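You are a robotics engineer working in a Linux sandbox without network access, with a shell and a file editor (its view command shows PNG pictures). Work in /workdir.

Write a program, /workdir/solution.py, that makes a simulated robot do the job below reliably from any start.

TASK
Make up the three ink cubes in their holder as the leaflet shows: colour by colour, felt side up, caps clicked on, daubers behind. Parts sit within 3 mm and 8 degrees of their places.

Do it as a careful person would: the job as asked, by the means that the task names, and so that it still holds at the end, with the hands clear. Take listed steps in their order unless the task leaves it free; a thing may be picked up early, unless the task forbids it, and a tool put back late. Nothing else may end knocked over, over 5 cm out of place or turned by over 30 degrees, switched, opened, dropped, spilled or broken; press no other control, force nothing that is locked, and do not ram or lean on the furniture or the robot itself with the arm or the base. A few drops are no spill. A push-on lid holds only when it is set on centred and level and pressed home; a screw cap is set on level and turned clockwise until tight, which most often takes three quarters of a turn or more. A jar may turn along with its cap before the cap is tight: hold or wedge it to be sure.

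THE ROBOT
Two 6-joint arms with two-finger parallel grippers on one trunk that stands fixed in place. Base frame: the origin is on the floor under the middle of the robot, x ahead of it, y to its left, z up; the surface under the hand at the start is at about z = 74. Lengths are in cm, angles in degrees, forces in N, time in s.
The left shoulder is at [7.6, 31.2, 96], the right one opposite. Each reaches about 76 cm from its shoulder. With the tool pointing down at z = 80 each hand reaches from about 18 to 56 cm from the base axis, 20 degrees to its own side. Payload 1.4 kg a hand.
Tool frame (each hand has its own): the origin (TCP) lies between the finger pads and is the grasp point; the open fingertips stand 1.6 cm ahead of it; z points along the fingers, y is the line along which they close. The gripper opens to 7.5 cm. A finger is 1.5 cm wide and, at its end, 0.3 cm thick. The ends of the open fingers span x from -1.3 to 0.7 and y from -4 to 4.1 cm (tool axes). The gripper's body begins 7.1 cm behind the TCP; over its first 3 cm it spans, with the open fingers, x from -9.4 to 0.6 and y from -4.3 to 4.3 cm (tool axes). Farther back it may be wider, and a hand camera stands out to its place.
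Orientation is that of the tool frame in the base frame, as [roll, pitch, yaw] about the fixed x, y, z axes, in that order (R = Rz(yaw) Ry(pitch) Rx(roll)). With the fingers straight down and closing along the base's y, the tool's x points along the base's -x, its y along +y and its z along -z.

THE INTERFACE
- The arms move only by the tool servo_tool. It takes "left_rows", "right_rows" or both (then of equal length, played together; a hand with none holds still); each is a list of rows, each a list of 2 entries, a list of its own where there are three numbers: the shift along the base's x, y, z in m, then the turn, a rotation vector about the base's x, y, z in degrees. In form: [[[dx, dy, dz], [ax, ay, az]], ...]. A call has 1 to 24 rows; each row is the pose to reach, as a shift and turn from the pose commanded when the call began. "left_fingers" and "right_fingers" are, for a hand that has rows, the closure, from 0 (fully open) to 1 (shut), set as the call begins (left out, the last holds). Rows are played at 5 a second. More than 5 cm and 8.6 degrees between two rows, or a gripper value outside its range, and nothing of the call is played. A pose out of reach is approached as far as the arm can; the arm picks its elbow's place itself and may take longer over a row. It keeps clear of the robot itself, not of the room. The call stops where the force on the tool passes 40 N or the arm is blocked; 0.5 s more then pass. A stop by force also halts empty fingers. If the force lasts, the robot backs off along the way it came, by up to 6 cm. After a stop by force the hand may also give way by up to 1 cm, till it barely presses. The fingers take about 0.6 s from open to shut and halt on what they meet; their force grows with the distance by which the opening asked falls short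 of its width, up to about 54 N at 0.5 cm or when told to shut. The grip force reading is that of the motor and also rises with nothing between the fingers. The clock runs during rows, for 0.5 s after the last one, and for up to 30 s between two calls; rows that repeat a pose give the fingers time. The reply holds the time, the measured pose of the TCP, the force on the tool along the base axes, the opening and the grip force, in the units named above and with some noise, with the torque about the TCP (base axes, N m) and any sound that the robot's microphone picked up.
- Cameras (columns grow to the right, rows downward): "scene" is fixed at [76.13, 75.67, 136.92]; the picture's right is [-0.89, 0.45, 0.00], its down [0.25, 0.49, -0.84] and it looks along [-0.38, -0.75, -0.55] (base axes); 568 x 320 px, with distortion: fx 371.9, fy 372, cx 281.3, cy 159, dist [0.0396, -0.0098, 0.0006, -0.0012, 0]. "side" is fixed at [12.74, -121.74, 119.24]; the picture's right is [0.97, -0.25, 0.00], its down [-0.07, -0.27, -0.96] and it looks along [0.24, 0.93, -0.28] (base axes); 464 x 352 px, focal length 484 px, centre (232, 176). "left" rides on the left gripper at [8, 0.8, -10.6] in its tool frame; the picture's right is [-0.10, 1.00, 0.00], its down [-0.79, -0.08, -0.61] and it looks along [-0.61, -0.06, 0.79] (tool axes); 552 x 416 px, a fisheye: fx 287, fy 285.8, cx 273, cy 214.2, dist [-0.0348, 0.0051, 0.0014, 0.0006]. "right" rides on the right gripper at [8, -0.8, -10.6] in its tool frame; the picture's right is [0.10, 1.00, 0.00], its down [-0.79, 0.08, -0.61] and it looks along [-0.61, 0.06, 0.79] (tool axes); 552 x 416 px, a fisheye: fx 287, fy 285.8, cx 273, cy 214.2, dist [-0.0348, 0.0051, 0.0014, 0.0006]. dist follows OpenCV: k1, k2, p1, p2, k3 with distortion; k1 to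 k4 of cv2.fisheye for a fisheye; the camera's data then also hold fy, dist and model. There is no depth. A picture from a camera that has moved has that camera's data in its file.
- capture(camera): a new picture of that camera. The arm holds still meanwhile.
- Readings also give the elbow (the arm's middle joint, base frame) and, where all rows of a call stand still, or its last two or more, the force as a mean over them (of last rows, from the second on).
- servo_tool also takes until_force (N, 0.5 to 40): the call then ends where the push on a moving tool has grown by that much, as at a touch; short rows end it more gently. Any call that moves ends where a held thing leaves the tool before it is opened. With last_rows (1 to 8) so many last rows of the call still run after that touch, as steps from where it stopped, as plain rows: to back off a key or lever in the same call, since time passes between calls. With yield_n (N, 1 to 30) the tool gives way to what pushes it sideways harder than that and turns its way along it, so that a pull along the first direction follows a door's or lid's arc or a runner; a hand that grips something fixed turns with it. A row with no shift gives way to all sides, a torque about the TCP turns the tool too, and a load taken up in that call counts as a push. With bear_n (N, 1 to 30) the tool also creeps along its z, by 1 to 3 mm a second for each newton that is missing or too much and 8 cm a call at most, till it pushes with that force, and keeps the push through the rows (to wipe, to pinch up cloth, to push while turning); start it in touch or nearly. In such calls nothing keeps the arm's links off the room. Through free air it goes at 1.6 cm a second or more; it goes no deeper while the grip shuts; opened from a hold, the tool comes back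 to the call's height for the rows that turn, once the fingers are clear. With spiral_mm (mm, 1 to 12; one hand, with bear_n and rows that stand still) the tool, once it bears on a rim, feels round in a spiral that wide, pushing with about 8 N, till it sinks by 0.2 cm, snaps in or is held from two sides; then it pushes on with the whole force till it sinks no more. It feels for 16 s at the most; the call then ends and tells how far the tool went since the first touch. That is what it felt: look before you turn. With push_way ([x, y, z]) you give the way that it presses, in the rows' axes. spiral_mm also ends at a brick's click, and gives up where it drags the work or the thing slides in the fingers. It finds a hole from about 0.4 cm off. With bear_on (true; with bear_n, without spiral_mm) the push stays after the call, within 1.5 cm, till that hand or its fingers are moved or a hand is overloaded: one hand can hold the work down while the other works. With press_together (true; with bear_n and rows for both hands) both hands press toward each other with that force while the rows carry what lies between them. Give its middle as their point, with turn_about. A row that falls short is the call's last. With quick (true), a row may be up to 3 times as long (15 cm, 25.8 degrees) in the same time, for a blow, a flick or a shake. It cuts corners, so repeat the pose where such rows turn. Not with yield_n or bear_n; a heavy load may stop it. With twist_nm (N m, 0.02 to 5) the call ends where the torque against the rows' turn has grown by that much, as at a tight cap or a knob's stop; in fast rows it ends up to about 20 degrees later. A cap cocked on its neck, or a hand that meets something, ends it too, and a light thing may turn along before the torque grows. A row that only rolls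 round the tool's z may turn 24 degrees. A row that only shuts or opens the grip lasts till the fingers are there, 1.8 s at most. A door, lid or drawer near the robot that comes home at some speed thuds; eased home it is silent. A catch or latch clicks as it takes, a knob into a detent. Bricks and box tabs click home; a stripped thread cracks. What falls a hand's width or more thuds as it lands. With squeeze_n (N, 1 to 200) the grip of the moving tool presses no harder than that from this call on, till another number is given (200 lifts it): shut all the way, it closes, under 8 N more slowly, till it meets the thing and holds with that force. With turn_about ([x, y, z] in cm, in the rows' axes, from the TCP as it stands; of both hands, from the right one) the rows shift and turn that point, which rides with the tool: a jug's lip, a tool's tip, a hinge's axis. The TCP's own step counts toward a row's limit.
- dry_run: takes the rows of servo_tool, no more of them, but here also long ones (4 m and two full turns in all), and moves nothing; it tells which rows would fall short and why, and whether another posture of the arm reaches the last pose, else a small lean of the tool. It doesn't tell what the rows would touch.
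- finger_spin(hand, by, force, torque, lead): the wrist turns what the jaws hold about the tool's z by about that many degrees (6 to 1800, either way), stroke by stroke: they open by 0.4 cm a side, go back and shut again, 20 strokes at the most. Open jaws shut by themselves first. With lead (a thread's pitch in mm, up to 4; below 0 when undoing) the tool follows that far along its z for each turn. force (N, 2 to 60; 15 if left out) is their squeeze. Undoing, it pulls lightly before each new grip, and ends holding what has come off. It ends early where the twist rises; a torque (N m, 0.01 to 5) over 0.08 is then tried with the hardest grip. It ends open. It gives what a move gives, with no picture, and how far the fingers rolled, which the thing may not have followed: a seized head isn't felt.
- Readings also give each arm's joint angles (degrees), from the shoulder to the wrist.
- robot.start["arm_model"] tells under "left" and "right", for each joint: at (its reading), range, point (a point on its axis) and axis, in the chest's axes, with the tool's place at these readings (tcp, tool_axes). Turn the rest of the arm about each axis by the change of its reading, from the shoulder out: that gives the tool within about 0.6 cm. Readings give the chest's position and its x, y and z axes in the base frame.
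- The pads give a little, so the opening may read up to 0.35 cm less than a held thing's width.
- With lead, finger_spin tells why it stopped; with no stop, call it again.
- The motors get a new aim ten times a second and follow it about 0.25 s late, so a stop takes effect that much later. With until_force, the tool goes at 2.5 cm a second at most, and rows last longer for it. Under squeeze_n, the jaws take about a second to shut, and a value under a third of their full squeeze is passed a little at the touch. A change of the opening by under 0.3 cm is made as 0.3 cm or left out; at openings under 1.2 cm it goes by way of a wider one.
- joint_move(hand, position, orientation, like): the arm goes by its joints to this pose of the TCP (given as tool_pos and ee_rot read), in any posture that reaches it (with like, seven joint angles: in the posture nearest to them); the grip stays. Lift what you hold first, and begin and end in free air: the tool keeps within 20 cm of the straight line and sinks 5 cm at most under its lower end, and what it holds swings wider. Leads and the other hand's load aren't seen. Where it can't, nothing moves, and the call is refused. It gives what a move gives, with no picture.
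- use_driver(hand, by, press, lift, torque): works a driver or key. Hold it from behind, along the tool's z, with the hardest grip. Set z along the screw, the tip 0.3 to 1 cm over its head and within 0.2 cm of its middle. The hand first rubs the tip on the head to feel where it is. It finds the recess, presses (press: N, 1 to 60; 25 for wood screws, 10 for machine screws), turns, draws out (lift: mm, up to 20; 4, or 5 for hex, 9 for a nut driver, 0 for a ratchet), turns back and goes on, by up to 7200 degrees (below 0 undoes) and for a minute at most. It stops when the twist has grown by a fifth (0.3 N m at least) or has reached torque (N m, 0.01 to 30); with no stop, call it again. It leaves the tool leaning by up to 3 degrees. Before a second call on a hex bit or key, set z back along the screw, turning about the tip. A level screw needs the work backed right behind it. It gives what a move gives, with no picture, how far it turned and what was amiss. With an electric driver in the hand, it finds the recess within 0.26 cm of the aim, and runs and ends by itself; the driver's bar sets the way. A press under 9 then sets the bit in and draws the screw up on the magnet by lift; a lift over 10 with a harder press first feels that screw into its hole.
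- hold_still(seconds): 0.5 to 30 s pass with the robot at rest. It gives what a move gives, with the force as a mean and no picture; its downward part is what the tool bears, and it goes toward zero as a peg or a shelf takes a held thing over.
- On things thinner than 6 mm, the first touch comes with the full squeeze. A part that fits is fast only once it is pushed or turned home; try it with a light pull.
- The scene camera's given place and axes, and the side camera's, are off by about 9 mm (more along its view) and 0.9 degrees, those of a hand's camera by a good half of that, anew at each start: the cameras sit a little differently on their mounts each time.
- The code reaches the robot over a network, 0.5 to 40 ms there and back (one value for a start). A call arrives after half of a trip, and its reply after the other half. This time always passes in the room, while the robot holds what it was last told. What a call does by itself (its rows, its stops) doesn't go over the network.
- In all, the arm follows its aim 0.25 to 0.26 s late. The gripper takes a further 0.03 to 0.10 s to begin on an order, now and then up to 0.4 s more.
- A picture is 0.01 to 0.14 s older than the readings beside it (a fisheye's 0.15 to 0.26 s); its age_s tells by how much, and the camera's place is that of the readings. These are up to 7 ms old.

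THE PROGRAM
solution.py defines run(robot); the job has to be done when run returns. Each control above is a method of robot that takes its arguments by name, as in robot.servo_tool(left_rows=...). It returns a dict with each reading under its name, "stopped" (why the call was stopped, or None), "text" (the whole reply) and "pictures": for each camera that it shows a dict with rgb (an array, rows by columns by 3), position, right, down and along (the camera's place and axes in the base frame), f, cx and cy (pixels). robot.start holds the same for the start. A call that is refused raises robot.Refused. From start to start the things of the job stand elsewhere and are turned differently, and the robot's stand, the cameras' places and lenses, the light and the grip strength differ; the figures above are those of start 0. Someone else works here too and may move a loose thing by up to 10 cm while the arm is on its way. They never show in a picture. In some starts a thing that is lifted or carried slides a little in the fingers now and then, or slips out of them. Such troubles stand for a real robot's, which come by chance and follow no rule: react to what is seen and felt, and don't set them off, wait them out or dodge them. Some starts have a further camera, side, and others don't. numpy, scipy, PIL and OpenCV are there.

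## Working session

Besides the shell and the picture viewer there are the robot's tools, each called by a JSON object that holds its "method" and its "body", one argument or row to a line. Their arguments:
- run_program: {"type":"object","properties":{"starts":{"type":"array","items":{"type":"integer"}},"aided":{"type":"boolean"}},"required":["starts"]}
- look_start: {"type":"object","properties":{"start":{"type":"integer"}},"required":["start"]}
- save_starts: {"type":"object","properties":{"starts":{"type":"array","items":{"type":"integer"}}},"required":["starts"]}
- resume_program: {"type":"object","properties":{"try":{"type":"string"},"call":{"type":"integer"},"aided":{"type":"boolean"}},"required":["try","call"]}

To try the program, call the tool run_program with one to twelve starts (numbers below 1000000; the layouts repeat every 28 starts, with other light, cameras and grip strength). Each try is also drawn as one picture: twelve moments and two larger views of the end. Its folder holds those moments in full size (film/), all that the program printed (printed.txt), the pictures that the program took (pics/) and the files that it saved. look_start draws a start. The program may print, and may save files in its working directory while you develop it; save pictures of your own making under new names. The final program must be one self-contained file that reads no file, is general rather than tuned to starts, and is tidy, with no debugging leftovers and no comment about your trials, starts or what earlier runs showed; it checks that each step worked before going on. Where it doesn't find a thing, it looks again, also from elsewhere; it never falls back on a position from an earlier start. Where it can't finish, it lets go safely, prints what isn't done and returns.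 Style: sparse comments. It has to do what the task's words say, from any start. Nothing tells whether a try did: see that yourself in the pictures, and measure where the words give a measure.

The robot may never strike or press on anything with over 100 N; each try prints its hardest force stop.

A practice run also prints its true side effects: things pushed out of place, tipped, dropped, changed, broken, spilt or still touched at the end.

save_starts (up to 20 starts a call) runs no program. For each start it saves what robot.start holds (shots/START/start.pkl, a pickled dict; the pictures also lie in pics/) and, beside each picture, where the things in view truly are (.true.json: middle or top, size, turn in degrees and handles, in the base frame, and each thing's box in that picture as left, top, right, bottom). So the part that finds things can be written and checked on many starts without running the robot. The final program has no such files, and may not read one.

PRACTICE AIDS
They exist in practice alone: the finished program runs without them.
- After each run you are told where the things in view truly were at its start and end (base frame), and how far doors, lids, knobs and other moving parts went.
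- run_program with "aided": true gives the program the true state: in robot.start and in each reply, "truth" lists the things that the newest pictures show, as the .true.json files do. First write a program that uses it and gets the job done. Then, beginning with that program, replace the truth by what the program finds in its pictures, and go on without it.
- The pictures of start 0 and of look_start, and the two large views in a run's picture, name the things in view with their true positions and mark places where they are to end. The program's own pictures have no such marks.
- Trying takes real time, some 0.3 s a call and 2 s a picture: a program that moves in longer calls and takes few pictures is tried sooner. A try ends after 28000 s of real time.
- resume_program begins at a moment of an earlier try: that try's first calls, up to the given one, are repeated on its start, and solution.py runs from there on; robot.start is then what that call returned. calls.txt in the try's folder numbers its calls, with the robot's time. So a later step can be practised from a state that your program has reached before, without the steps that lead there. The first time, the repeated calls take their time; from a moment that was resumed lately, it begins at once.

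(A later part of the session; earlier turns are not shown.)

```bash
cd /workdir && cat src/e_arm.py
```

```text
# ---------------------------------------------------------------- arms

UPPER, FORE, WRIST_LINK, ELBOW_BEND = 26.4, 25.22, 7.4, 13.76
WRIST = np.array([-4.4, 0.0, -16.63])
LOWEST = np.array([-100, -88, ELBOW_BEND, -88, 2, -118])
HIGHEST = np.array([100, 118, 175, 88, 178, 118])
JOINT_LAG = np.array([0.08, 0.35, 0.15, 0.1, 0.1, 0.15])
STIFFNESS = np.array([75, 75, 75, 11, 11, 11])
TIP_CORNER = np.array([0.4, 0.1, 1.6])


def cross(a, b):
    return np.array([a[1] * b[2] - a[2] * b[1], a[2] * b[0] - a[0] * b[2], a[0] * b[1] - a[1] * b[0]])


def joints_for(side, T):
    """Joint angles for a tool pose; beyond reach, the elbow's angle goes on past its limit."""
    R = T[:3, :3]
    wrist = T[:3, 3] + R @ WRIST - (6, 30 * side, 96)
    swing = np.arctan2(wrist[1], wrist[0])
    out, across = np.array([np.cos(swing), np.sin(swing), 0]), np.array([-np.sin(swing), np.cos(swing), 0])
    z = R[:, 2]
    slope = np.arctan2(z[2], z @ out)
    normal = cross(across, np.cos(slope) * out + np.sin(slope) * UP)
    u, v = wrist @ out - 2 - WRIST_LINK * np.cos(slope), wrist[2] - WRIST_LINK * np.sin(slope)
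    c = (u * u + v * v - UPPER ** 2 - FORE ** 2) / (2 * UPPER * FORE)
    bend = np.arccos(max(c, -1)) if c <= 1 else -np.arccosh(c)
    upper = np.arctan2(v, u) + np.arctan2(FORE * np.sin(bend), UPPER + FORE * np.cos(bend))
    elbow = bend + np.radians(ELBOW_BEND)
    return np.degrees([-side * swing, np.pi / 2 - upper, elbow, upper - elbow - slope, np.arccos(-side * z @ across),
                       side * np.arctan2(R[:, 0] @ cross(normal, z), R[:, 0] @ normal)])


def forward(side, joints):
    """The tool's pose, and the weight's leverage on shoulder, elbow and wrist."""
    q = np.radians(joints)
    out = np.array([np.cos(q[0]), -side * np.sin(q[0]), 0])
    across = np.array([-out[1], out[0], 0])
    slopes = np.pi / 2 - q[1] + np.array([0, np.radians(ELBOW_BEND) - q[2], -q[2] - q[3]])
    links = np.outer(np.cos(slopes), out) + np.outer(np.sin(slopes), UP)
    z = links[2] * np.sin(q[4]) - side * across * np.cos(q[4])
    normal = cross(across, links[2])
    x = normal * np.cos(q[5]) + side * cross(normal, z) * np.sin(q[5])
    T = np.eye(4)
    T[:3, :3] = np.array([x, cross(z, x), z]).T
    T[:3, 3] = (6, 30 * side, 96) + 2 * out + (UPPER, FORE, WRIST_LINK) @ links - T[:3, :3] @ WRIST
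    upper, fore, hand = np.cos(slopes) * (UPPER, FORE, WRIST_LINK) + (0, 0, 4.6 * z @ out)
    return T, np.array([(2.6 * upper + 1.9 * fore + hand) / 100, (1.9 * fore + hand) / 60, hand / 20])


def joint_margin(joints):
    return min((joints - LOWEST).min(), (HIGHEST - joints).min())


def between(A, B, share):
    T = pose(turn=share * turn_of(B @ inv(A))) @ A
    T[:3, 3] = A[:3, 3] + share * (B[:3, 3] - A[:3, 3])
    return T


def gap(A, B):
    return np.linalg.norm(A[:3, 3] - B[:3, 3]), np.linalg.norm(turn_of(A @ inv(B)))


def eased(length):
    """Shares of a way, row by row, that start and stop gently; length counts rows at full speed."""
    for count in range(1, 25):
        rows = np.arange(1, count + 1)
        speeds = np.minimum(np.minimum(rows, rows[::-1]), 4) / 4
        if speeds.sum() >= length:
            break
    return np.cumsum(speeds) / speeds.sum()


class Arm:
    """One arm; poses given to it and by it are true ones, corrected by its calibration."""

    def __init__(self, robot, hand):
        self.robot, self.hand, self.side = robot, hand, SIDE[hand]
        self.take(robot.start)
        self.command = self.reading
        self.mount = inv(self.reading) @ camera_pose(robot.start['pictures'][hand])
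        # joint offsets, sag of three joints, shift and turn of the camera on its mount
        self.errors = np.zeros(15)
        self.foot = np.array([6.0, 30 * self.side, 0])
        self.parked = self.snapped = self.halted = False

    def take(self, reply):
        self.reply, self.width = reply, reply[self.hand + '_width']
        self.reading = pose(reply[self.hand + '_tool_pos'])
        self.reading[:3, :3] = Rotation.from_euler('xyz', reply[self.hand + '_ee_rot'], degrees=True).as_matrix()

    @property
    def tool(self):
        return self.true_tool(self.reading, self.errors)

    def joint_errors(self, joints, errors):
        return errors[:6] + np.r_[0, errors[6:9] * forward(self.side, joints)[1], 0, 0]

    def true_tool(self, reading, errors):
        joints = joints_for(self.side, reading)
        return forward(self.side, joints + self.joint_errors(joints, errors))[0]

    def true_mount(self, errors):
        return pose(errors[9:12]) @ self.mount @ pose(turn=errors[12:])

    def true_camera(self, reading, errors):
        return self.true_tool(reading, errors) @ self.true_mount(errors)

    def joints(self, T):
        """The joint readings at which the tool is truly at T."""
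        true = joints_for(self.side, T)
        return true - self.joint_errors(true - self.joint_errors(true, self.errors), self.errors)

    def margin(self, T):
        true = joints_for(self.side, T)
        return min(joint_margin(true), joint_margin(true - self.errors[:6] - (0, 0, self.errors[7], 0, 0, 0)))

    def look(self):
        picture = self.robot.capture(camera=self.hand)['pictures'][self.hand]
        self.reading = camera_pose(picture) @ inv(self.mount)
        view = View(picture, self.true_camera(self.reading, self.errors))
        view.reading = self.reading
        return view

    def play(self, poses, **options):
        """Send commanded poses as rows; False if the arm was stopped on the way."""
        if 'opening' in options:
            options[self.hand + '_fingers'] = float(np.clip(1 - options.pop('opening') / 7.5, 0, 1))
        for first in range(0, len(poses), 24):
            chunk = poses[first:first + 24]
            rows = [[((T[:3, 3] - self.command[:3, 3]) / 100).tolist(), turn_of(T @ inv(self.command)).tolist()] for T in chunk]
            self.take(self.robot.servo_tool(**{self.hand + '_rows': rows}, **options))
            self.command = chunk[-1]
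            self.snapped |= 'snap' in self.reply['text']
            if self.reply['stopped'] or 'out of reach' in self.reply['text']:
                self.command, self.halted = self.reading, True
                return False
        return True

    def aim(self, joints):
        return forward(self.side, np.clip(joints, LOWEST + 2, HIGHEST - 0.5))[0]

    def follow(self, joint_path, pace, **options):
        """Run through joint positions in even rows, and come to rest at the last."""
        poses, last = [], self.command
        for T in map(self.aim, joint_path):
            shift, turn = gap(last, T)
            count = int(max(shift / pace, turn / 8.0)) + 1
            poses += [between(last, T, (i + 1) / count) for i in range(count)]
            last = T
        return self.play(poses + poses[-1:], **options)

    def line(self, start, target):
        shift, turn = gap(start, target)
        count = int(max(shift / 1.5, turn / 7.0)) + 1
        return [self.joints(between(start, target, (i + 1) / count)) for i in range(count)]

    def glide(self, joint_path, pace, **options):
        """Follow a path through free air, eased in and out, for the soft joints overshoot."""
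        self.parked = False
        path = np.clip([joints_for(self.side, self.command)] + joint_path, LOWEST + 2, HIGHEST - 0.5)
        poses = [self.aim(joints) for joints in path]
        steps = np.c_[np.array(list(map(gap, poses, poses[1:]))) / (pace, 7.5), abs(np.diff(path, axis=0)) / (4, 3, 3.5, 6, 7, 7.5)]
        marks = np.r_[0, np.cumsum(steps.max(1) + 1e-6)]
        legs = int(marks[-1] / 18) + 1
        for leg in range(legs):
            stops = (leg + np.r_[eased(marks[-1] / legs), 1, 1, 1]) * marks[-1] / legs
            if not self.play([self.aim([np.interp(stop, marks, angles) for angles in path.T]) for stop in stops], **options):
                raise Trouble(self.reply['stopped'] or 'a pose was out of reach')
        trace('      gap %.2f %.2f' % gap(self.command, self.reading), level=1 + (gap(self.command, self.reading)[0] < 0.7))  # dev
        if gap(self.command, self.reading)[0] > 2:
            raise Trouble('something is in the way')

    def move(self, target, pace=2.0, **options):
        """Go straight to the target, aiming past it by the joints' friction."""
        path = self.line(self.tool, target)
        way = path[-1] - joints_for(self.side, self.reading)
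        self.glide([q + JOINT_LAG * np.clip(way / 0.5, -1, 1) for q in path], pace, **options)

    def recover(self):
        """Lift the hand clear. A stop leaves the robot's command off the reported pose, so find it again."""
        if self.tool[2, 3] < TABLE + 9:
            self.follow([self.joints(self.raised(self.tool, self.tool[2, 3] + 4))], 1)
        for rise, share in ((1.5, 1), (-1.0, 0.5)) if self.halted else ():
            self.follow([joints_for(self.side, shifted(self.command, rise * UP))], 0.4)
            self.command = between(self.command, self.reading, share)
        self.halted = False

    def rise(self, height, **options):
        self.move(self.raised(self.tool, self.tool[2, 3] + height), **options)

    def reach(self, target, shift, turn, **options):
        """Every move ends a little off by chance, so go on until one ends near enough."""
        self.move(target, 1.0, **options)
        for _ in range(8):
            off = gap(self.tool, target)
            if off[0] < shift and off[1] < turn:
                return
            now, aim = joints_for(self.side, self.reading), joints_for(self.side, self.command)
            self.glide([aim + 0.6 * (self.joints(target) - now)], 1.0)
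        trace('      unsettled %.2f %.2f' % gap(self.tool, target))  # dev
        if gap(self.tool, target)[0] > shift + 0.3:
            raise Trouble('something is in the way')

    def pressing(self, T, force, point):
        """The joint aim at which the soft arm, held at T, pushes on a point with a force."""
        joints, point = self.joints(T), apply(inv(T), point)
        places = np.array([apply(forward(self.side, joints + 0.01 * e)[0], point) for e in np.eye(7, 6)])
        levers = (places[:6] - places[6]) / np.radians(0.01) / 100
        return joints + np.degrees(levers @ force / STIFFNESS)

    def travel(self, target, floor, **options):
        """Rise to the floor height, swing over by the joints and come down on the target."""
        above, over = self.raised(self.tool, floor), self.raised(target, floor)
        if gap(self.tool, above)[0] > 0.5:
            self.move(above)
        a, b = joints_for(self.side, above), joints_for(self.side, over)
        swing = [self.withdrawn(self.raised(forward(self.side, a + share * (b - a))[0], floor))
                 for share in np.linspace(0, 1, 13)[1:-1]]
        self.glide([self.joints(T) for T in swing + [over]], 4.0, **options)
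        if gap(over, target)[0] > 0.3:
            self.move(target)

    def park(self):
        if not self.parked:
            self.travel(hand_pose((25, 44 * self.side, 96), 0, 0), TABLE + 14)
            self.parked = True

    def outward(self, place):
        """The level direction from the arm's foot to a place."""
        return unit((place - self.foot) * (1, 1, 0))

    def raised(self, T, height):
        """T lifted to a height, and drawn back as far as the reach demands."""
        rise = height - T[2, 3]
        if rise <= 0:
            return T
        choices = [shifted(T, rise * (UP - k * self.outward(T[:3, 3]))) for k in np.arange(0, 0.8, 0.1)]
        return max(choices, key=lambda P: min(self.margin(P), 4))

    def withdrawn(self, T):
        """T drawn back from where the leaflet may stand."""
        way = self.outward(T[:3, 3])
        return shifted(T, -way * max(past_leaflet(apply(T, hand_points(7.5)), LEAFLET_FOOT), 0) / max(way[0], 0.5))

    def grip(self, opening, rows=4, **options):
        self.play([self.command] * rows, opening=opening, **options)


def camera_pose(picture):
    T = pose(picture['position'])
    T[:3, :3] = Rotation.from_matrix(np.array([picture['right'], picture['down'], picture['along']]).T).as_matrix()
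    return T


def tip_points(width):
    return np.array([(TIP_CORNER + (0, width / 2, 0)) * (1, side, 1) for side in (-1, 1)])


def calibrate(holder, sights, tips):
    """Fit the arms' errors and the holder's pose to (arm, view, holder fit) triples and to fingertip rays."""
    arms = list(dict.fromkeys(arm for arm, _, _ in sights))
    spread = np.tile([2] * 6 + [1.5] * 3 + [0.4] * 3 + [0.5] * 3, len(arms))
    weights = [np.linalg.cholesky(inv(4 * inv(fit.information + np.eye(6)) + np.diag([0.08] * 3 + [0.12] * 3) ** 2)).T
               for _, _, fit in sights]

    def misses(x):
        errors = dict(zip(arms, x[3:].reshape(-1, 15)))
        H = upright(x[0], x[1], HOLDER_TOP, x[2])
        rows = [W @ twist(inv(arm.true_camera(view.reading, errors[arm]) @ fit.T) @ H)
                for (arm, view, fit), W in zip(sights, weights)]
        rows += [(unit(apply(inv(arm.true_mount(errors[arm])), tip_points(7.5))) - tips[arm]).ravel() / 0.002
                 for arm in arms if arm in tips]
        return np.concatenate(rows + [x[3:] / spread])

    x = np.r_[holder[:2, 3], yaw_of(holder), np.concatenate([arm.errors for arm in arms])]
    x = least_squares(misses, x, loss='soft_l1', f_scale=2.5, max_nfev=15, ftol=1e-4).x
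    for arm, errors in zip(arms, x[3:].reshape(-1, 15)):
        arm.errors = errors
    return upright(x[0], x[1], HOLDER_TOP, x[2])
```

```bash
cd /workdir && cat src/f_plan.py src/g_scene.py
```

```text
# ---------------------------------------------------------------- planning grips

GRIP_LEVEL = {'base': 0.9, 'felt': 0.85, 'cap': 0.55, 'dauber': 2.6}
SEAT_LEVEL = {'base': -0.75, 'felt': 0.65, 'cap': 0.9, 'dauber': -0.7}
ENTRY_LEVEL = {'base': 0.0, 'felt': 1.35, 'cap': 1.35, 'dauber': 0.0}
CARRY_LEVEL = TABLE + 7.0
LEAFLET_FOOT = 64.0

Grip = namedtuple('Grip', 'cost tool opening')


def finger_points():
    """One finger's skin in the tool's frame, with y counted from its pad."""
    points = []
    for z in (1.6, 1.1, 0.6, 0, -0.7, -1.5, -2.4, -3.4, -4.5, -5.7, -7.1):
        back = np.interp(-z, (-1.6, -0.3, 7.1), (-0.5, -1.3, -9.4))
        thick = np.interp(-z, (-1.6, 0.2, 7.1), (0.3, 0.65, 2.8))
        points += [(x, y, z) for x in np.linspace(back, 0.55, int((0.55 - back) / 0.8) + 2) for y in (0, thick)]
    return np.array(points)


def box_points(xs, ys, zs):
    return np.array([(x, y, z) for x in np.linspace(*xs) for y in np.linspace(*ys) for z in np.linspace(*zs)])


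FINGER = finger_points()
PALM = np.vstack([box_points((-9.4, 0.6, 3), (-4.3, 4.3, 3), (-10, -7.1, 2)), box_points((-8.5, 0, 2), (-4, 4, 2), (-21, -15, 2)),
                  box_points((6.8, 10.2, 3), (-2.6, 2.6, 4), (-13.2, -9.8, 3))])


def hand_points(opening):
    finger = FINGER + (0, opening / 2, 0)
    return np.vstack([finger, finger * (1, -1, 1), PALM])


def grip_pose(kind, yaw, pitch):
    """The tool's pose in the frame of the part it grips."""
    lean = np.radians(pitch)
    height = GRIP_LEVEL[kind] + 1.6 * np.cos(lean) + 0.5 * abs(np.sin(lean))
    return upright(0, 0, 0, yaw) @ hand_pose((-0.9 * np.sin(lean), 0, height), 0, pitch)


def touch_pose(spot, heading, pitch, roll=0):
    """The tool's pose with the tips of its shut fingers on a spot."""
    T = hand_pose((0, 0, 0), heading, pitch) @ pose(turn=(0, 0, roll))
    return shifted(T, spot - apply(T, (0.4 * np.cos(np.radians(roll)), 0, 1.6)))


def past_leaflet(points, foot):
    """How far points reach through the plane of a leaflet that leans back from its foot."""
    return (points[:, 0] - foot - 0.45 * (points[:, 2] - TABLE)).max()


def clearance(tool, opening, obstacles):
    """The hand's least distance from the obstacles, all the way down to this pose."""
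    points = apply(tool, hand_points(opening))
    least = min(points[-len(PALM):, 2].min() - TABLE - 1, 1 - past_leaflet(points, max(LEAFLET_FOOT, tool[0, 3] + 4)))
    for T, box in obstacles:
        if np.linalg.norm(T[:2, 3] - tool[:2, 3]) < 32:
            distances = distance_to(box, apply(inv(T), points))
            least = min(least, distances.min(), distances[-len(PALM):].min() - 0.7)
    return least


def best_grip(arm, kind, part, pitch, obstacles, rooms, liking=lambda tool: 0):
    """The cheapest way to have the hand on a part at this pitch, or None; rooms are spare openings to try."""
    best = None
    for yaw in range(0, 360, 15 if kind == 'dauber' else 90):
        tool = part @ grip_pose(kind, yaw, pitch)
        margin = min(arm.margin(tool), arm.margin(shifted(tool, 2.5 * UP)))
        if margin < 6:
            continue
        strain = 20 / margin + 0.004 * abs(joints_for(arm.side, tool)[4:] - (90, 0)).sum() + liking(tool)
        if best and strain > best.cost:
            continue
        for room in rooms:
            opening = SHAPES[kind].width + room
            free = clearance(tool, opening, obstacles)
            cost = strain + 1.5 * (rooms[0] - room) + 4 * max(0.7 - free, 0)
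            if free > 0.15 and (best is None or cost < best.cost):
                best = Grip(cost, tool, opening)
            if free > 0.7:
                break
    return best


def heading_of(tool):
    """The level direction in which the hand faces, from its closing line."""
    return np.degrees(np.arctan2(-tool[0, 1], tool[1, 1]))


def bearing(way):
    return np.degrees(np.arctan2(way[1], way[0]))


def facing_way(kind, T, heading):
    """The same part, with its x axis on the side nearest to a heading."""
    turn = heading - yaw_of(T)
    return T @ upright(0, 0, 0, turn if kind == 'dauber' else 90 * round(turn / 90))


def look_pose(spot, yaw, pitch, distance):
    """A tool pose that has a spot in the free half of the picture."""
    T = hand_pose((0, 0, 0), yaw, pitch)
    return shifted(T, spot - apply(T, np.array([8, 0, -10.6]) + distance * np.array([-0.42, 0, 0.91])))


# ---------------------------------------------------------------- knowing where things are

TABLE_LOOKS = ((62, 8, -25, 22), (36, 8, -25, 0), (66, 26, -10, 25), (55, 42, 10, 12), (34, 36, 0, 0))


class Scene:
    """The holder, the loose parts and the seated ones, as far as the hand cameras have shown them."""

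    def __init__(self, arms):
        self.arms = arms
        self.holder = self.plate = None
        self.loose = {}
        self.seated = set()

    def use(self, arm):
        for other in self.arms:
            if other is not arm:
                other.park()

    def seat(self, name, holder=None):
        holder = self.holder if holder is None else holder
        return holder @ pose((DAUBER_ROW * (name.kind == 'dauber'), COLUMN[name.colour], SEAT_LEVEL[name.kind]))

    def parts(self, but=None, holder=None):
        """Poses and boxes of the parts."""
        poses = {**self.loose, **{name: self.seat(name, holder) for name in self.seated}}
        return [(T, SHAPES[name.kind].box) for name, T in poses.items() if name != but]

    def obstacles(self, but):
        return self.parts(but, self.plate) + [(self.plate, PLATE)]

    def look_from(self, arm, tool):
        self.use(arm)
        try:
            arm.travel(tool, TABLE + 12, opening=7.5)
        except Trouble:
            arm.recover()
        return arm.look()

    def table_looks(self, arm):
        return [look_pose((x, y * arm.side, TABLE), yaw * arm.side, pitch, 33) for x, y, yaw, pitch in TABLE_LOOKS]

    def close_look(self, arm, spot, yaw, least_pitch=0, distances=(23, 30)):
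        """A pose from which the arm sees a spot well, or None."""
        poses = (look_pose(spot, yaw, pitch, distance) for distance in distances for pitch in range(least_pitch, 36, 5))
        return next((T for T in poses if arm.margin(T) > 10 and T[2, 3] > TABLE + 9.5
                     and past_leaflet(apply(T, hand_points(7.5)), LEAFLET_FOOT) < 0), None)

    def survey(self):
        """Find the holder, calibrate both arms on it, and find the parts."""
        views, sights, tips = [], [], {}

        def visit(arm, tool):
            view = self.look_from(arm, tool)
            views.append((arm, view))
            known = any(a is arm for a, _, _ in sights)
            guess = self.holder if known else find_holder(view)
            fit = fit_holder(view, guess, 0.7 if known else 1.5)
            trace('   visit', arm.hand, fit.found, fit.sought, level=2)  # dev
            if fit.found > 120 and fit.share > 0.75:
                sights.append((arm, view, fit))
                self.holder = calibrate(guess if self.holder is None else self.holder, sights, tips)
                return True
            return False

        for arm in self.arms:
            centre = np.array([52, 6 * arm.side, HOLDER_TOP]) if self.holder is None else self.holder[:3, 3] + (2, 0, 0)
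            if not any(visit(arm, look_pose(centre + (0, y * arm.side, 0), -20 * arm.side, 12, 34)) for y in (0, 12, -12, 24)):
                raise Trouble('the holder was not found')
            for yaw, pitch in ((35, 15), (0, 25), (0, 0), (-40, 0), (-80, 15)):
                tool = self.close_look(arm, self.holder[:3, 3] + (2, 0, 0), yaw * arm.side, pitch)
                if tool is not None:
                    visit(arm, tool)
            for tool in self.table_looks(arm):
                visit(arm, tool)
            own = [view for a, view in views if a is arm]
            guesses = own[0].project(apply(inv(arm.mount), tip_points(7.5)))
            found = [[p for p in (find_tip(view, guess) for view in own) if p is not None] for guess in guesses]
            if min(map(len, found)) > 2:
                tips[arm] = own[0].rays([np.median(p, 0) for p in found])
        self.holder = self.plate = calibrate(self.holder, sights, tips)
        for arm, view in views:
            view.camera = arm.true_camera(view.reading, arm.errors)
        self.loose = self.agreed([view for _, view in views])
        trace('survey', twist(self.holder), len(self.loose), 'sights', [a.hand[0] for a, _, _ in sights].count('l'), len(sights), 'tips', len(tips))  # dev

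    def sightings(self, view):
        for name, T, score in sight_parts(view):
            if name not in self.seated and distance_to(PLATE, apply(inv(self.holder), T[:3, 3] + UP)) > 0.3:
                yield name, T, (score - 0.68) * min(30 / np.linalg.norm(T[:3, 3] - view.camera[:3, 3]), 1.5) ** 2

    def agreed(self, views):
        """For each part, the sighting that the pictures back best; the leaflet's drawings show up by their parallax."""
        seen = [(*sighting, view.camera) for view in views for sighting in self.sightings(view)]
        ranked = []
        for name, T, weight, camera in seen:
            backing = np.array([(w, gap(C, camera)[0]) for n, P, w, C in seen if n == name and gap(P, T)[0] < 1.5])
            if T[0, 3] < LEAFLET_FOOT or backing[:, 1].max() > 10:
                ranked.append((weight + backing[:, 0].sum(), name, T))
        parts = {}
        for _, name, T in sorted(ranked, key=lambda row: -row[0]):
            if name not in parts and all(gap(T, P)[0] > 2 for P in parts.values()):
                parts[name] = T
        return parts

    def taken(self, T, but):
        return any(gap(T, P)[0] < 2 for name, P in self.loose.items() if name != but)

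    def note(self, view):
        """Take over what a picture shows clearly."""
        for name, T, weight in sorted(self.sightings(view), key=lambda sighting: sighting[2]):
            same = name in self.loose and gap(T, self.loose[name])[0] < 3
            if weight > 0.15 and not self.taken(T, name) and (same or T[0, 3] < LEAFLET_FOOT):
                if name not in self.loose or gap(T, self.loose[name])[0] > 1.5: trace('   noted', *name, T[:3, 3], 'was', self.loose[name][:3, 3] if name in self.loose else None, '%.2f' % weight)  # dev
                self.loose[name] = T

    def local_holder(self, view, guess, spread, hiding=()):
        """The holder as this picture shows it, which cancels the arm's error nearby; None if it doesn't."""
        fit = fit_holder(view, guess, spread, self.parts(holder=guess) + list(hiding))
        trace('   holder', fit.found, fit.sought, twist(inv(guess) @ view.camera @ fit.T), level=1 + (fit.share > 0.85 and fit.found > 60))  # dev
        return view.camera @ fit.T if fit.found > 35 and fit.share > 0.7 else None

    def sight(self, arm, name):
        """A close look at a loose part; gives its pose."""
        view, known = arm.look(), self.loose[name]
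        self.note(view)
        if distance_to(PLATE, apply(inv(self.plate), known[:3, 3])) < 10:
            plate = self.local_holder(view, self.holder, 0.8)
            self.plate = self.holder if plate is None else plate
        fits = [fit_part(view, name, guess, (0.7, 0.7, 0.3, 0.5, 0.5, 8), self.obstacles(name), spans + (8, 5, 3, 1.5, 1.5, 1.5))
                for guess, spans in ((self.loose[name], ()), (known, (16, 11)))]
        fit = max(fits, key=lambda fit: 3 * fit.found - 2 * fit.sought)
        trace('   sight', fit.found, fit.sought, twist(inv(known) @ fit.T), 'z %.2f' % fit.T[2, 3], level=1 + (fit.share > 0.85))  # dev
        if fit.found < 15 or fit.share < 0.7:
            del self.loose[name]
            raise Trouble('it is not where it was')
        self.loose[name] = upright(*fit.T[:3, 3], yaw_of(fit.T))
        return self.loose[name]

    def search(self, name, near):
        """Look for a part, first where it was last, then all over the table."""
        arms = sorted(self.arms, key=lambda arm: np.linalg.norm(near - arm.foot))
        spot, views = np.r_[near[:2], TABLE], []
        looks = [(arms[0], self.close_look(arms[0], spot, bearing(spot - arms[0].foot) + turn, 0, (28, 36, 44)))
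                 for turn in (0, 50, -50)]
        for arm, tool in looks + [(arm, tool) for arm in arms for tool in self.table_looks(arm)]:
            if tool is not None:
                views.append(self.look_from(arm, tool))
                self.note(views[-1])
                self.loose.update({n: T for n, T in self.agreed(views).items() if n not in self.loose and not self.taken(T, n)})
                if name in self.loose:
                    return
        raise Trouble('it was not found')

    def seated_offset(self, view, name, holder):
        """A part's pose relative to its seat, or None if the picture doesn't show it there."""
        seat = self.seat(name, holder)
        guess = seat @ pose((0, 0, 0.1 * (name.kind == 'cap')))
        fit = fit_part(view, name, guess, (0.08, 0.08, 0.15, 1, 1, 1), [(holder, PLATE)], (1.5,) * 4)
        trace('   seated', fit.found, fit.sought, twist(inv(seat) @ fit.T))  # dev
        return inv(seat) @ fit.T if fit.found > 15 and fit.share > 0.5 else None

    def free_spots(self, name):
        """Spots on the table, with the room round them."""
        spots = np.array([(x, y, TABLE) for x in range(28, 62, 2) for y in range(-44, 45, 2)])
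        room = np.min([distance_to(box, apply(inv(T), spots + UP)) for T, box in self.obstacles(name)], 0)
        return spots[room > 4], room[room > 4]
```

```bash
cd /workdir && cat src/h_job.py
```

```text
# ---------------------------------------------------------------- the job

ORDER = [Name(colour, kind) for kind in KINDS for colour in COLOURS]
SQUEEZE = 30
ATTEMPTS = 12
PRESSES = range(8, 40, 3)
# half width, tilt about each axis, distance kept from the walls, and pull against them (N)
DIP = {'base': (2.0, 5, 0.3, 1.6), 'felt': (1.4, 6, 0.28, 1.2), 'cap': (1.75, 4, -0.17, -1.2), 'dauber': (0.7, 7, 0.25, 1.2)}
SUNK = {'base': 0.45, 'felt': 0.45, 'cap': 0.33, 'dauber': 0.4}

Route = namedtuple('Route', 'cost arm take put')


class Job:
    def __init__(self, robot):
        self.robot = robot
        self.arms = [Arm(robot, hand) for hand in SIDE]
        self.scene = Scene(self.arms)
        self.held = None
        self.last_place = None
        self.clicked = set()

    def use(self, arm):
        self.scene.use(arm)
        self.arm = arm
        return arm

    def done(self, name):
        return name in (self.clicked if name.kind == 'cap' else self.scene.seated)

    # ------------------------------------------------------------ planning

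    def seat_grips(self, name):
        """The (arm, pitch, grip) that can seat a part without leaning the hand more than needed."""
        goal = self.scene.seat(name)
        around = [(T, box) for T, box in self.scene.parts(name) if gap(T, goal)[0] > 2]
        grips = [(arm, pitch, best_grip(arm, name.kind, goal, pitch, around, (0.8,), lambda T: abs(heading_of(T)) / 90))
                 for pitch in range(0, 46, 5) for arm in self.arms]
        grips = [choice for choice in grips if choice[2]]
        if not grips:
            raise Trouble('its seat is out of reach')
        return [choice for choice in grips if choice[1] <= max(30, grips[0][1] + 5)]

    def route(self, name, start, puts):
        """The cheapest way to take a part for one of the (arm, pitch, grip) that put it somewhere, or None."""
        obstacles, routes = self.scene.obstacles(name), []
        for arm, pitch, put in puts:
            take = best_grip(arm, name.kind, start, pitch, obstacles, (1.8, 1.2, 0.7))
            if take:
                routes.append(Route(take.cost + (put.cost if put else 0) + pitch / 15, arm, take, put))
        return min(routes, key=lambda route: route.cost, default=None)

    def fetch_route(self, name, start, dearest=np.inf):
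        """Any way to take a part, or None."""
        route = self.route(name, start, [(arm, pitch, None) for arm in self.arms for pitch in range(0, 46, 5)])
        return route if route and route.cost < dearest else None

    def staging_grip(self, name, pitch):
        """The grip that sets a part down where it is easy to take for its seat."""
        arm, scene, puts = self.arm, self.scene, self.seat_grips(name)
        seater = min(puts, key=lambda choice: choice[2].cost + choice[1] / 15)[0]
        spots, room = scene.free_spots(name)
        strain = sum(abs(np.linalg.norm((spots - a.foot)[:, :2], axis=1) - 42).clip(5) for a in (arm, seater))
        for spot in spots[np.argsort(strain - 3 * room.clip(0, 8))][:60]:
            goal = upright(*spot, bearing(arm.outward(spot)))
            put = best_grip(arm, name.kind, goal, pitch, scene.obstacles(name), (1.5,))
            if put and put.cost < 3 and self.route(name, goal, puts):
                return goal, put
        raise Trouble('there is no room to set it down')

    # ------------------------------------------------------------ taking and setting down

    def pick(self, name, route):
        arm, take, scene, shape = self.use(route.arm), route.take, self.scene, SHAPES[name.kind]
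        heading, pitch = heading_of(take.tool), 180 - tilt_of(take.tool)
        trace('  pick', arm.hand, take.tool[:3, 3], 'heading %.0f pitch %.0f open %.1f cost %.1f' % (heading, pitch, take.opening, route.cost))  # dev
        arm.travel(arm.raised(take.tool, take.tool[2, 3] + 5), CARRY_LEVEL + 2, opening=7.5)
        for rise in (shape.height - GRIP_LEVEL[name.kind] + 0.8, 0):
            part = facing_way(name.kind, scene.sight(arm, name), heading)
            target = part @ grip_pose(name.kind, 0, pitch)
            shift, turn = gap(target, take.tool)
            if shift > 2.5 or turn > 20 or arm.margin(target) < 2 or clearance(target, take.opening, scene.obstacles(name)) < 0.02:
                raise Trouble('the grip has to be planned anew')
            arm.reach(arm.raised(target, target[2, 3] + rise), 0.3 if rise else 0.15, 0.8, opening=take.opening)
        arm.grip(0, 6, squeeze_n=SQUEEZE)
        if not self.holds(name):
            arm.grip(take.opening)
            raise Trouble('the grip missed')
        del scene.loose[name]
        self.held = inv(arm.tool) @ upright(*part[:3, 3], heading_of(arm.tool))
        self.held[1, 3] = 0
        arm.rise(4)
        self.feel(name, arm.look(), (0.2, 0.15, 0.12, 0.5, 0.7, 0.8), (8, 5, 3, 1.5, 1.5, 1.5))

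    def holds(self, name):
        return abs(self.arm.width + 0.08 - SHAPES[name.kind].width) < 0.3

    def feel(self, name, view, sigma, spans):
        """Measure how the part sits between the fingers, where it may have slid."""
        if not self.holds(name):
            raise Trouble('it slipped out')
        expected = self.arm.tool @ self.held
        kept = fit_part(view, name, expected, sigma, spans=spans)
        slid = fit_part(view, name, expected, (0.5, 0.1, 0.5, 1, 6, 1), spans=(14, 10, 8, 5, 3, 1.5, 1.5, 1.5))
        fit = slid if slid.share > kept.share + 0.1 else kept
        trace('   held', kept.found, kept.sought, twist(inv(expected) @ kept.T), '| slid', slid.found, slid.sought, twist(inv(expected) @ slid.T), 'SLID' * (fit is slid), 'w', self.arm.width, level=1 + (kept.share > 0.85))  # dev
        if fit.found < 12 or fit.share < 0.65:
            raise Trouble('it sits oddly in the fingers')
        self.held = inv(self.arm.tool) @ fit.T

    def carry(self, goal):
        arm = self.arm
        arm.travel(goal @ inv(self.held), CARRY_LEVEL + inv(self.held)[2, 3])

    def lower(self, name, goal):
        """Put the held part on the table and let go."""
        arm = self.arm
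        tool = goal @ inv(self.held)
        arm.reach(shifted(tool, 0.7 * UP), 0.3, 1.0)
        arm.follow([arm.pressing(tool, -1.8 * UP, goal[:3, 3])], 0.4)
        self.scene.loose[name] = upright(*(arm.tool @ self.held)[:2, 3], TABLE, yaw_of(goal))
        self.release(name, 1.5)

    def release(self, name, room):
        arm = self.arm
        arm.follow([arm.joints(arm.tool)], 1)
        arm.grip(SHAPES[name.kind].width + room)
        self.held = None
        arm.rise(4)

    def set_down(self, name):
        for _ in range(3):
            goal, put = self.staging_grip(name, 180 - tilt_of(self.held))
            goal = facing_way(name.kind, goal, heading_of(put.tool))
            trace('  set down', self.arm.hand, goal[:3, 3])  # dev
            self.carry(shifted(goal, 5.5 * UP))
            self.scene.note(self.arm.look())
            self.scene.loose.pop(name, None)
            if all(distance_to(box, apply(inv(T), goal[:3, 3] + UP)) > 3.2 for T, box in self.scene.obstacles(name)):
                return self.lower(name, goal)
        raise Trouble('there is no room to set it down')

    def drag(self, name):
        """Draw a part that no grip fits to a better place, in strokes too short to roll it over."""
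        scene = self.scene
        arm = self.use(min(self.arms, key=lambda arm: np.linalg.norm(scene.loose[name][:3, 3] - arm.foot)))
        shift, spot, attitude = self.stroke(name)
        trace('  drag', arm.hand, scene.loose[name][:3, 3], attitude)  # dev
        arm.travel(arm.raised(touch_pose(spot, *attitude), spot[2] + 5), CARRY_LEVEL + 2, opening=0)
        for _ in range(6):
            start = scene.sight(arm, name)
            if self.fetch_route(name, start, 6):
                return
            shift, spot, attitude = self.stroke(name)
            trace('   by', shift, attitude)  # dev
            hover = touch_pose(spot + 0.9 * UP, *attitude)
            if np.linalg.norm((hover - arm.tool)[:2, 3]) > 5:
                raise Trouble('it has moved')
            arm.move(arm.raised(hover, arm.tool[2, 3]))
            arm.reach(hover, 0.25, 1.0)
            path = [arm.pressing(touch_pose(stop, *attitude), -2.0 * UP, stop) for stop in np.linspace(spot, spot + shift, 4)]
            arm.follow(path[:1], 0.4)
            arm.follow(path, 0.4)
            arm.follow([arm.joints(arm.tool)], 1)
            scene.loose[name] = shifted(start, shift)
            arm.rise(3.5)

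    def stroke(self, name):
        """A shift toward where a part can be taken, with the spot to touch and the hand's attitude."""
        arm, shape, start, obstacles = self.arm, SHAPES[name.kind], self.scene.loose[name], self.scene.obstacles(name)
        outward, ways = arm.outward(start[:3, 3]), []
        roll = -90 * np.sign(start[1, 3])
        attitudes = [(bearing(outward), pitch, roll * (pitch > 25)) for pitch in range(6, 63, 4)]
        for turn in range(-180, 180, 30):
            way = -upright(0, 0, 0, turn)[:3, :3] @ outward
            spot = apply(start, shape.height * UP) - way * (shape.width / 2 - 0.3)
            attitude = next((a for a in attitudes if arm.margin(touch_pose(spot, *a)) > 12
                             and clearance(touch_pose(spot, *a), 0, obstacles) > 0.3), None)
            for length in (2.5, 5, 7.5, 10) if attitude else ():
                end = shifted(start, length * way)
                room = min(distance_to(box, apply(inv(T), end[:3, 3] + UP)) for T, box in obstacles)
                if room < 0.7 * shape.width or clearance(touch_pose(spot + length * way, *attitude), 0, obstacles) < 0.3:
                    break
                route = self.route(name, end, [(arm, pitch, None) for pitch in range(0, 41, 10)])
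                ways.append((route.cost + length / 2 if route else 30 + length * way @ outward, 2.5 * way, spot, attitude))
        if not ways:
            raise Trouble('it is out of reach or hemmed in')
        return min(ways, key=lambda way: way[0])[1:]

    # ------------------------------------------------------------ seating

    def seat(self, name, put):
        arm, scene, shape = self.arm, self.scene, SHAPES[name.kind]
        holder, depth = scene.holder, ENTRY_LEVEL[name.kind] - SEAT_LEVEL[name.kind]

        def seat():
            return facing_way(name.kind, scene.seat(name, holder), heading_of(put.tool))

        def bearings(view, spread):
            found = scene.local_holder(view, holder, spread, [(arm.tool @ self.held, shape.box)])
            if found is None:
                raise Trouble('the holder is not seen well')
            return found

        trace('  seat', arm.hand, 'heading %.0f margin %.0f' % (heading_of(put.tool), arm.margin(put.tool)), 'tip', '%.2f' % apply(inv(self.held), (0.5, 0, 1.6))[2])  # dev
        self.carry(shifted(seat(), (depth + 2.2) * UP))
        arm.snapped = False
        for _ in range(3):
            view = arm.look()
            self.feel(name, view, (0.05, 0.05, 0.05, 0.3, 0.3, 0.3), (1.5,) * 3)
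            holder = bearings(view, 0.6)
            self.insert(name, seat(), depth)
            holder = bearings(arm.look(), 0.3)
            offset = inv(seat()) @ arm.tool @ self.held
            trace('   sunk', twist(offset))  # dev
            if not self.holds(name):
                raise Trouble('it slipped out')
            if offset[2, 3] < SUNK[name.kind] and tilt_of(offset) < 3.5 or arm.snapped:
                break
            arm.follow([arm.joints(arm.tool)], 1)
            arm.move(shifted(seat(), (depth + 2.2) * UP) @ inv(self.held))
        else:
            raise Trouble('it does not go in')
        self.release(name, 0.8)
        view = arm.look()
        scene.seated.add(name)
        holder = scene.local_holder(view, holder, 0.3)
        if holder is None or scene.seated_offset(view, name, holder) is None:
            trace('   DOUBT')  # dev
        if arm.snapped:
            self.clicked.add(name)

    def insert(self, name, seat, depth):
        """Dip one corner into the opening, draw it against two walls, and stand the part up as it sinks."""
        arm, (half, tilt, inset, pull) = self.arm, DIP[name.kind]
        square = inv(seat) @ self.scene.holder
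        way = square[:3, :3] @ np.r_[np.sign(apply(inv(self.scene.holder), arm.foot)[:2]), 0]

        def tool_at(inset, level, tilt):
            part = pose(way * (half - inset) + level * UP, tilt * cross(UP, way)) @ pose(-way * half)
            return seat @ part @ inv(self.held)

        def push(*steps):
            path = [arm.pressing(tool_at(*place), seat[:3, :3] @ (way * side - UP * down), apply(seat, place[1] * UP))
                    for *place, side, down in steps]
            if not arm.follow(path, 0.5):
                raise Trouble(arm.reply['stopped'] or 'its seat is out of reach')
            trace('      push', twist(inv(seat) @ arm.tool @ self.held), 'corner', apply(inv(seat) @ arm.tool @ self.held, way * half) - way * half - (0, 0, depth), level=2)  # dev

        arm.reach(tool_at(inset, depth + 0.3, tilt), 0.12, 0.6)
        push((inset, depth - 0.2, tilt, 0, 1.2))
        push((0, depth - 0.3, tilt, pull, 1.5))
        push((0, max(depth - 0.55, 0), tilt / 2, pull, 2.5), (0, 0, 0, pull / 2, 3), (0, 0, 0, 0, 4))

    def press(self, name):
        """Push a cap home with the shut fingers."""
        scene, height = self.scene, SHAPES['cap'].height
        spot = apply(scene.seat(name), height * UP)
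        choices = [(pitch - 6 * (arm is self.arm), arm, bearing(arm.outward(spot)), pitch)
                   for arm in self.arms for pitch in range(8, 45, 3)]
        _, arm, heading, pitch = min((c for c in choices if c[1].margin(touch_pose(spot, *c[2:])) > 20), key=lambda c: c[0])
        self.use(arm)
        trace('  press', arm.hand, 'pitch', pitch)  # dev
        arm.travel(touch_pose(spot + 3 * UP, heading, pitch), CARRY_LEVEL + 1, opening=0)
        view = arm.look()
        holder = scene.local_holder(view, scene.holder, 0.6)
        if holder is None:
            raise Trouble('the holder is not seen well')
        scene.seated_offset(view, name, holder)
        spot = apply(scene.seat(name, holder), (height + 0.2) * UP)
        tool = touch_pose(spot, heading, pitch)
        arm.reach(shifted(tool, 0.4 * UP), 0.2, 0.8)
        arm.snapped = False
        arm.follow([arm.pressing(tool, -2 * UP, spot)], 0.4)
        for force in PRESSES:
            going = arm.follow([arm.pressing(tool, -force * UP, spot)], 1.0)
            trace('      force', force, arm.reply[arm.hand + '_contact_force'], twist(inv(tool) @ arm.tool), level=1 + (going and not arm.snapped))  # dev
            if arm.snapped or not going:
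                break
        arm.follow([arm.joints(shifted(tool, 0.5 * UP))], 2)
        arm.rise(3)
        arm.move(shifted(tool, 3 * UP))
        view = arm.look()
        holder = scene.local_holder(view, holder, 0.3)
        offset = None if holder is None else scene.seated_offset(view, name, holder)
        if not arm.snapped and (offset is None or offset[2, 3] > 0.08):
            raise Trouble('it did not click')
        self.clicked.add(name)

    # ------------------------------------------------------------ the whole

    def advance(self, name):
        """Take the next step that brings a part toward its seat."""
        scene = self.scene
        if self.held is not None:
            self.set_down(name)
        elif name in scene.seated:
            self.press(name)
        elif name not in scene.loose:
            scene.search(name, self.last_place)
        else:
            self.last_place = scene.loose[name][:3, 3]
            route = self.route(name, scene.loose[name], self.seat_grips(name))
            fetch = route or self.fetch_route(name, scene.loose[name])
            if not fetch:
                return self.drag(name)
            self.pick(name, fetch)
            if route:
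                self.seat(name, route.put)

    def recover(self, name):
        """Get the hand clear after a step that went wrong."""
        arm = self.arm
        if self.held is not None and not self.holds(name):
            self.last_place = (arm.tool @ self.held)[:3, 3]
            self.held = None
        for arm in self.arms:
            arm.recover()

    def install(self, name):
        self.last_place, self.scene.plate = self.scene.holder[:3, 3], self.scene.holder
        for _ in range(ATTEMPTS):
            if self.done(name):
                break
            try:
                self.advance(name)
            except (Trouble, self.robot.Refused) as trouble:
                print(f'{name.colour} {name.kind}: {trouble}')
                trace('  TROUBLE', trouble)  # dev
                self.recover(name)
                if 'not found' in str(trouble): break  # dev

    def work(self):
        self.scene.survey()
        for name in ORDER:
            trace(*name)  # dev
            self.install(name)
            if not self.done(name):
                break
        for arm in self.arms:
            arm.park()
        left = [f'{name.colour} {name.kind}' for name in ORDER if not self.done(name)]
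        if left:
            print('Not done:', ', '.join(left))


def run(robot):
    Job(robot).work()
```

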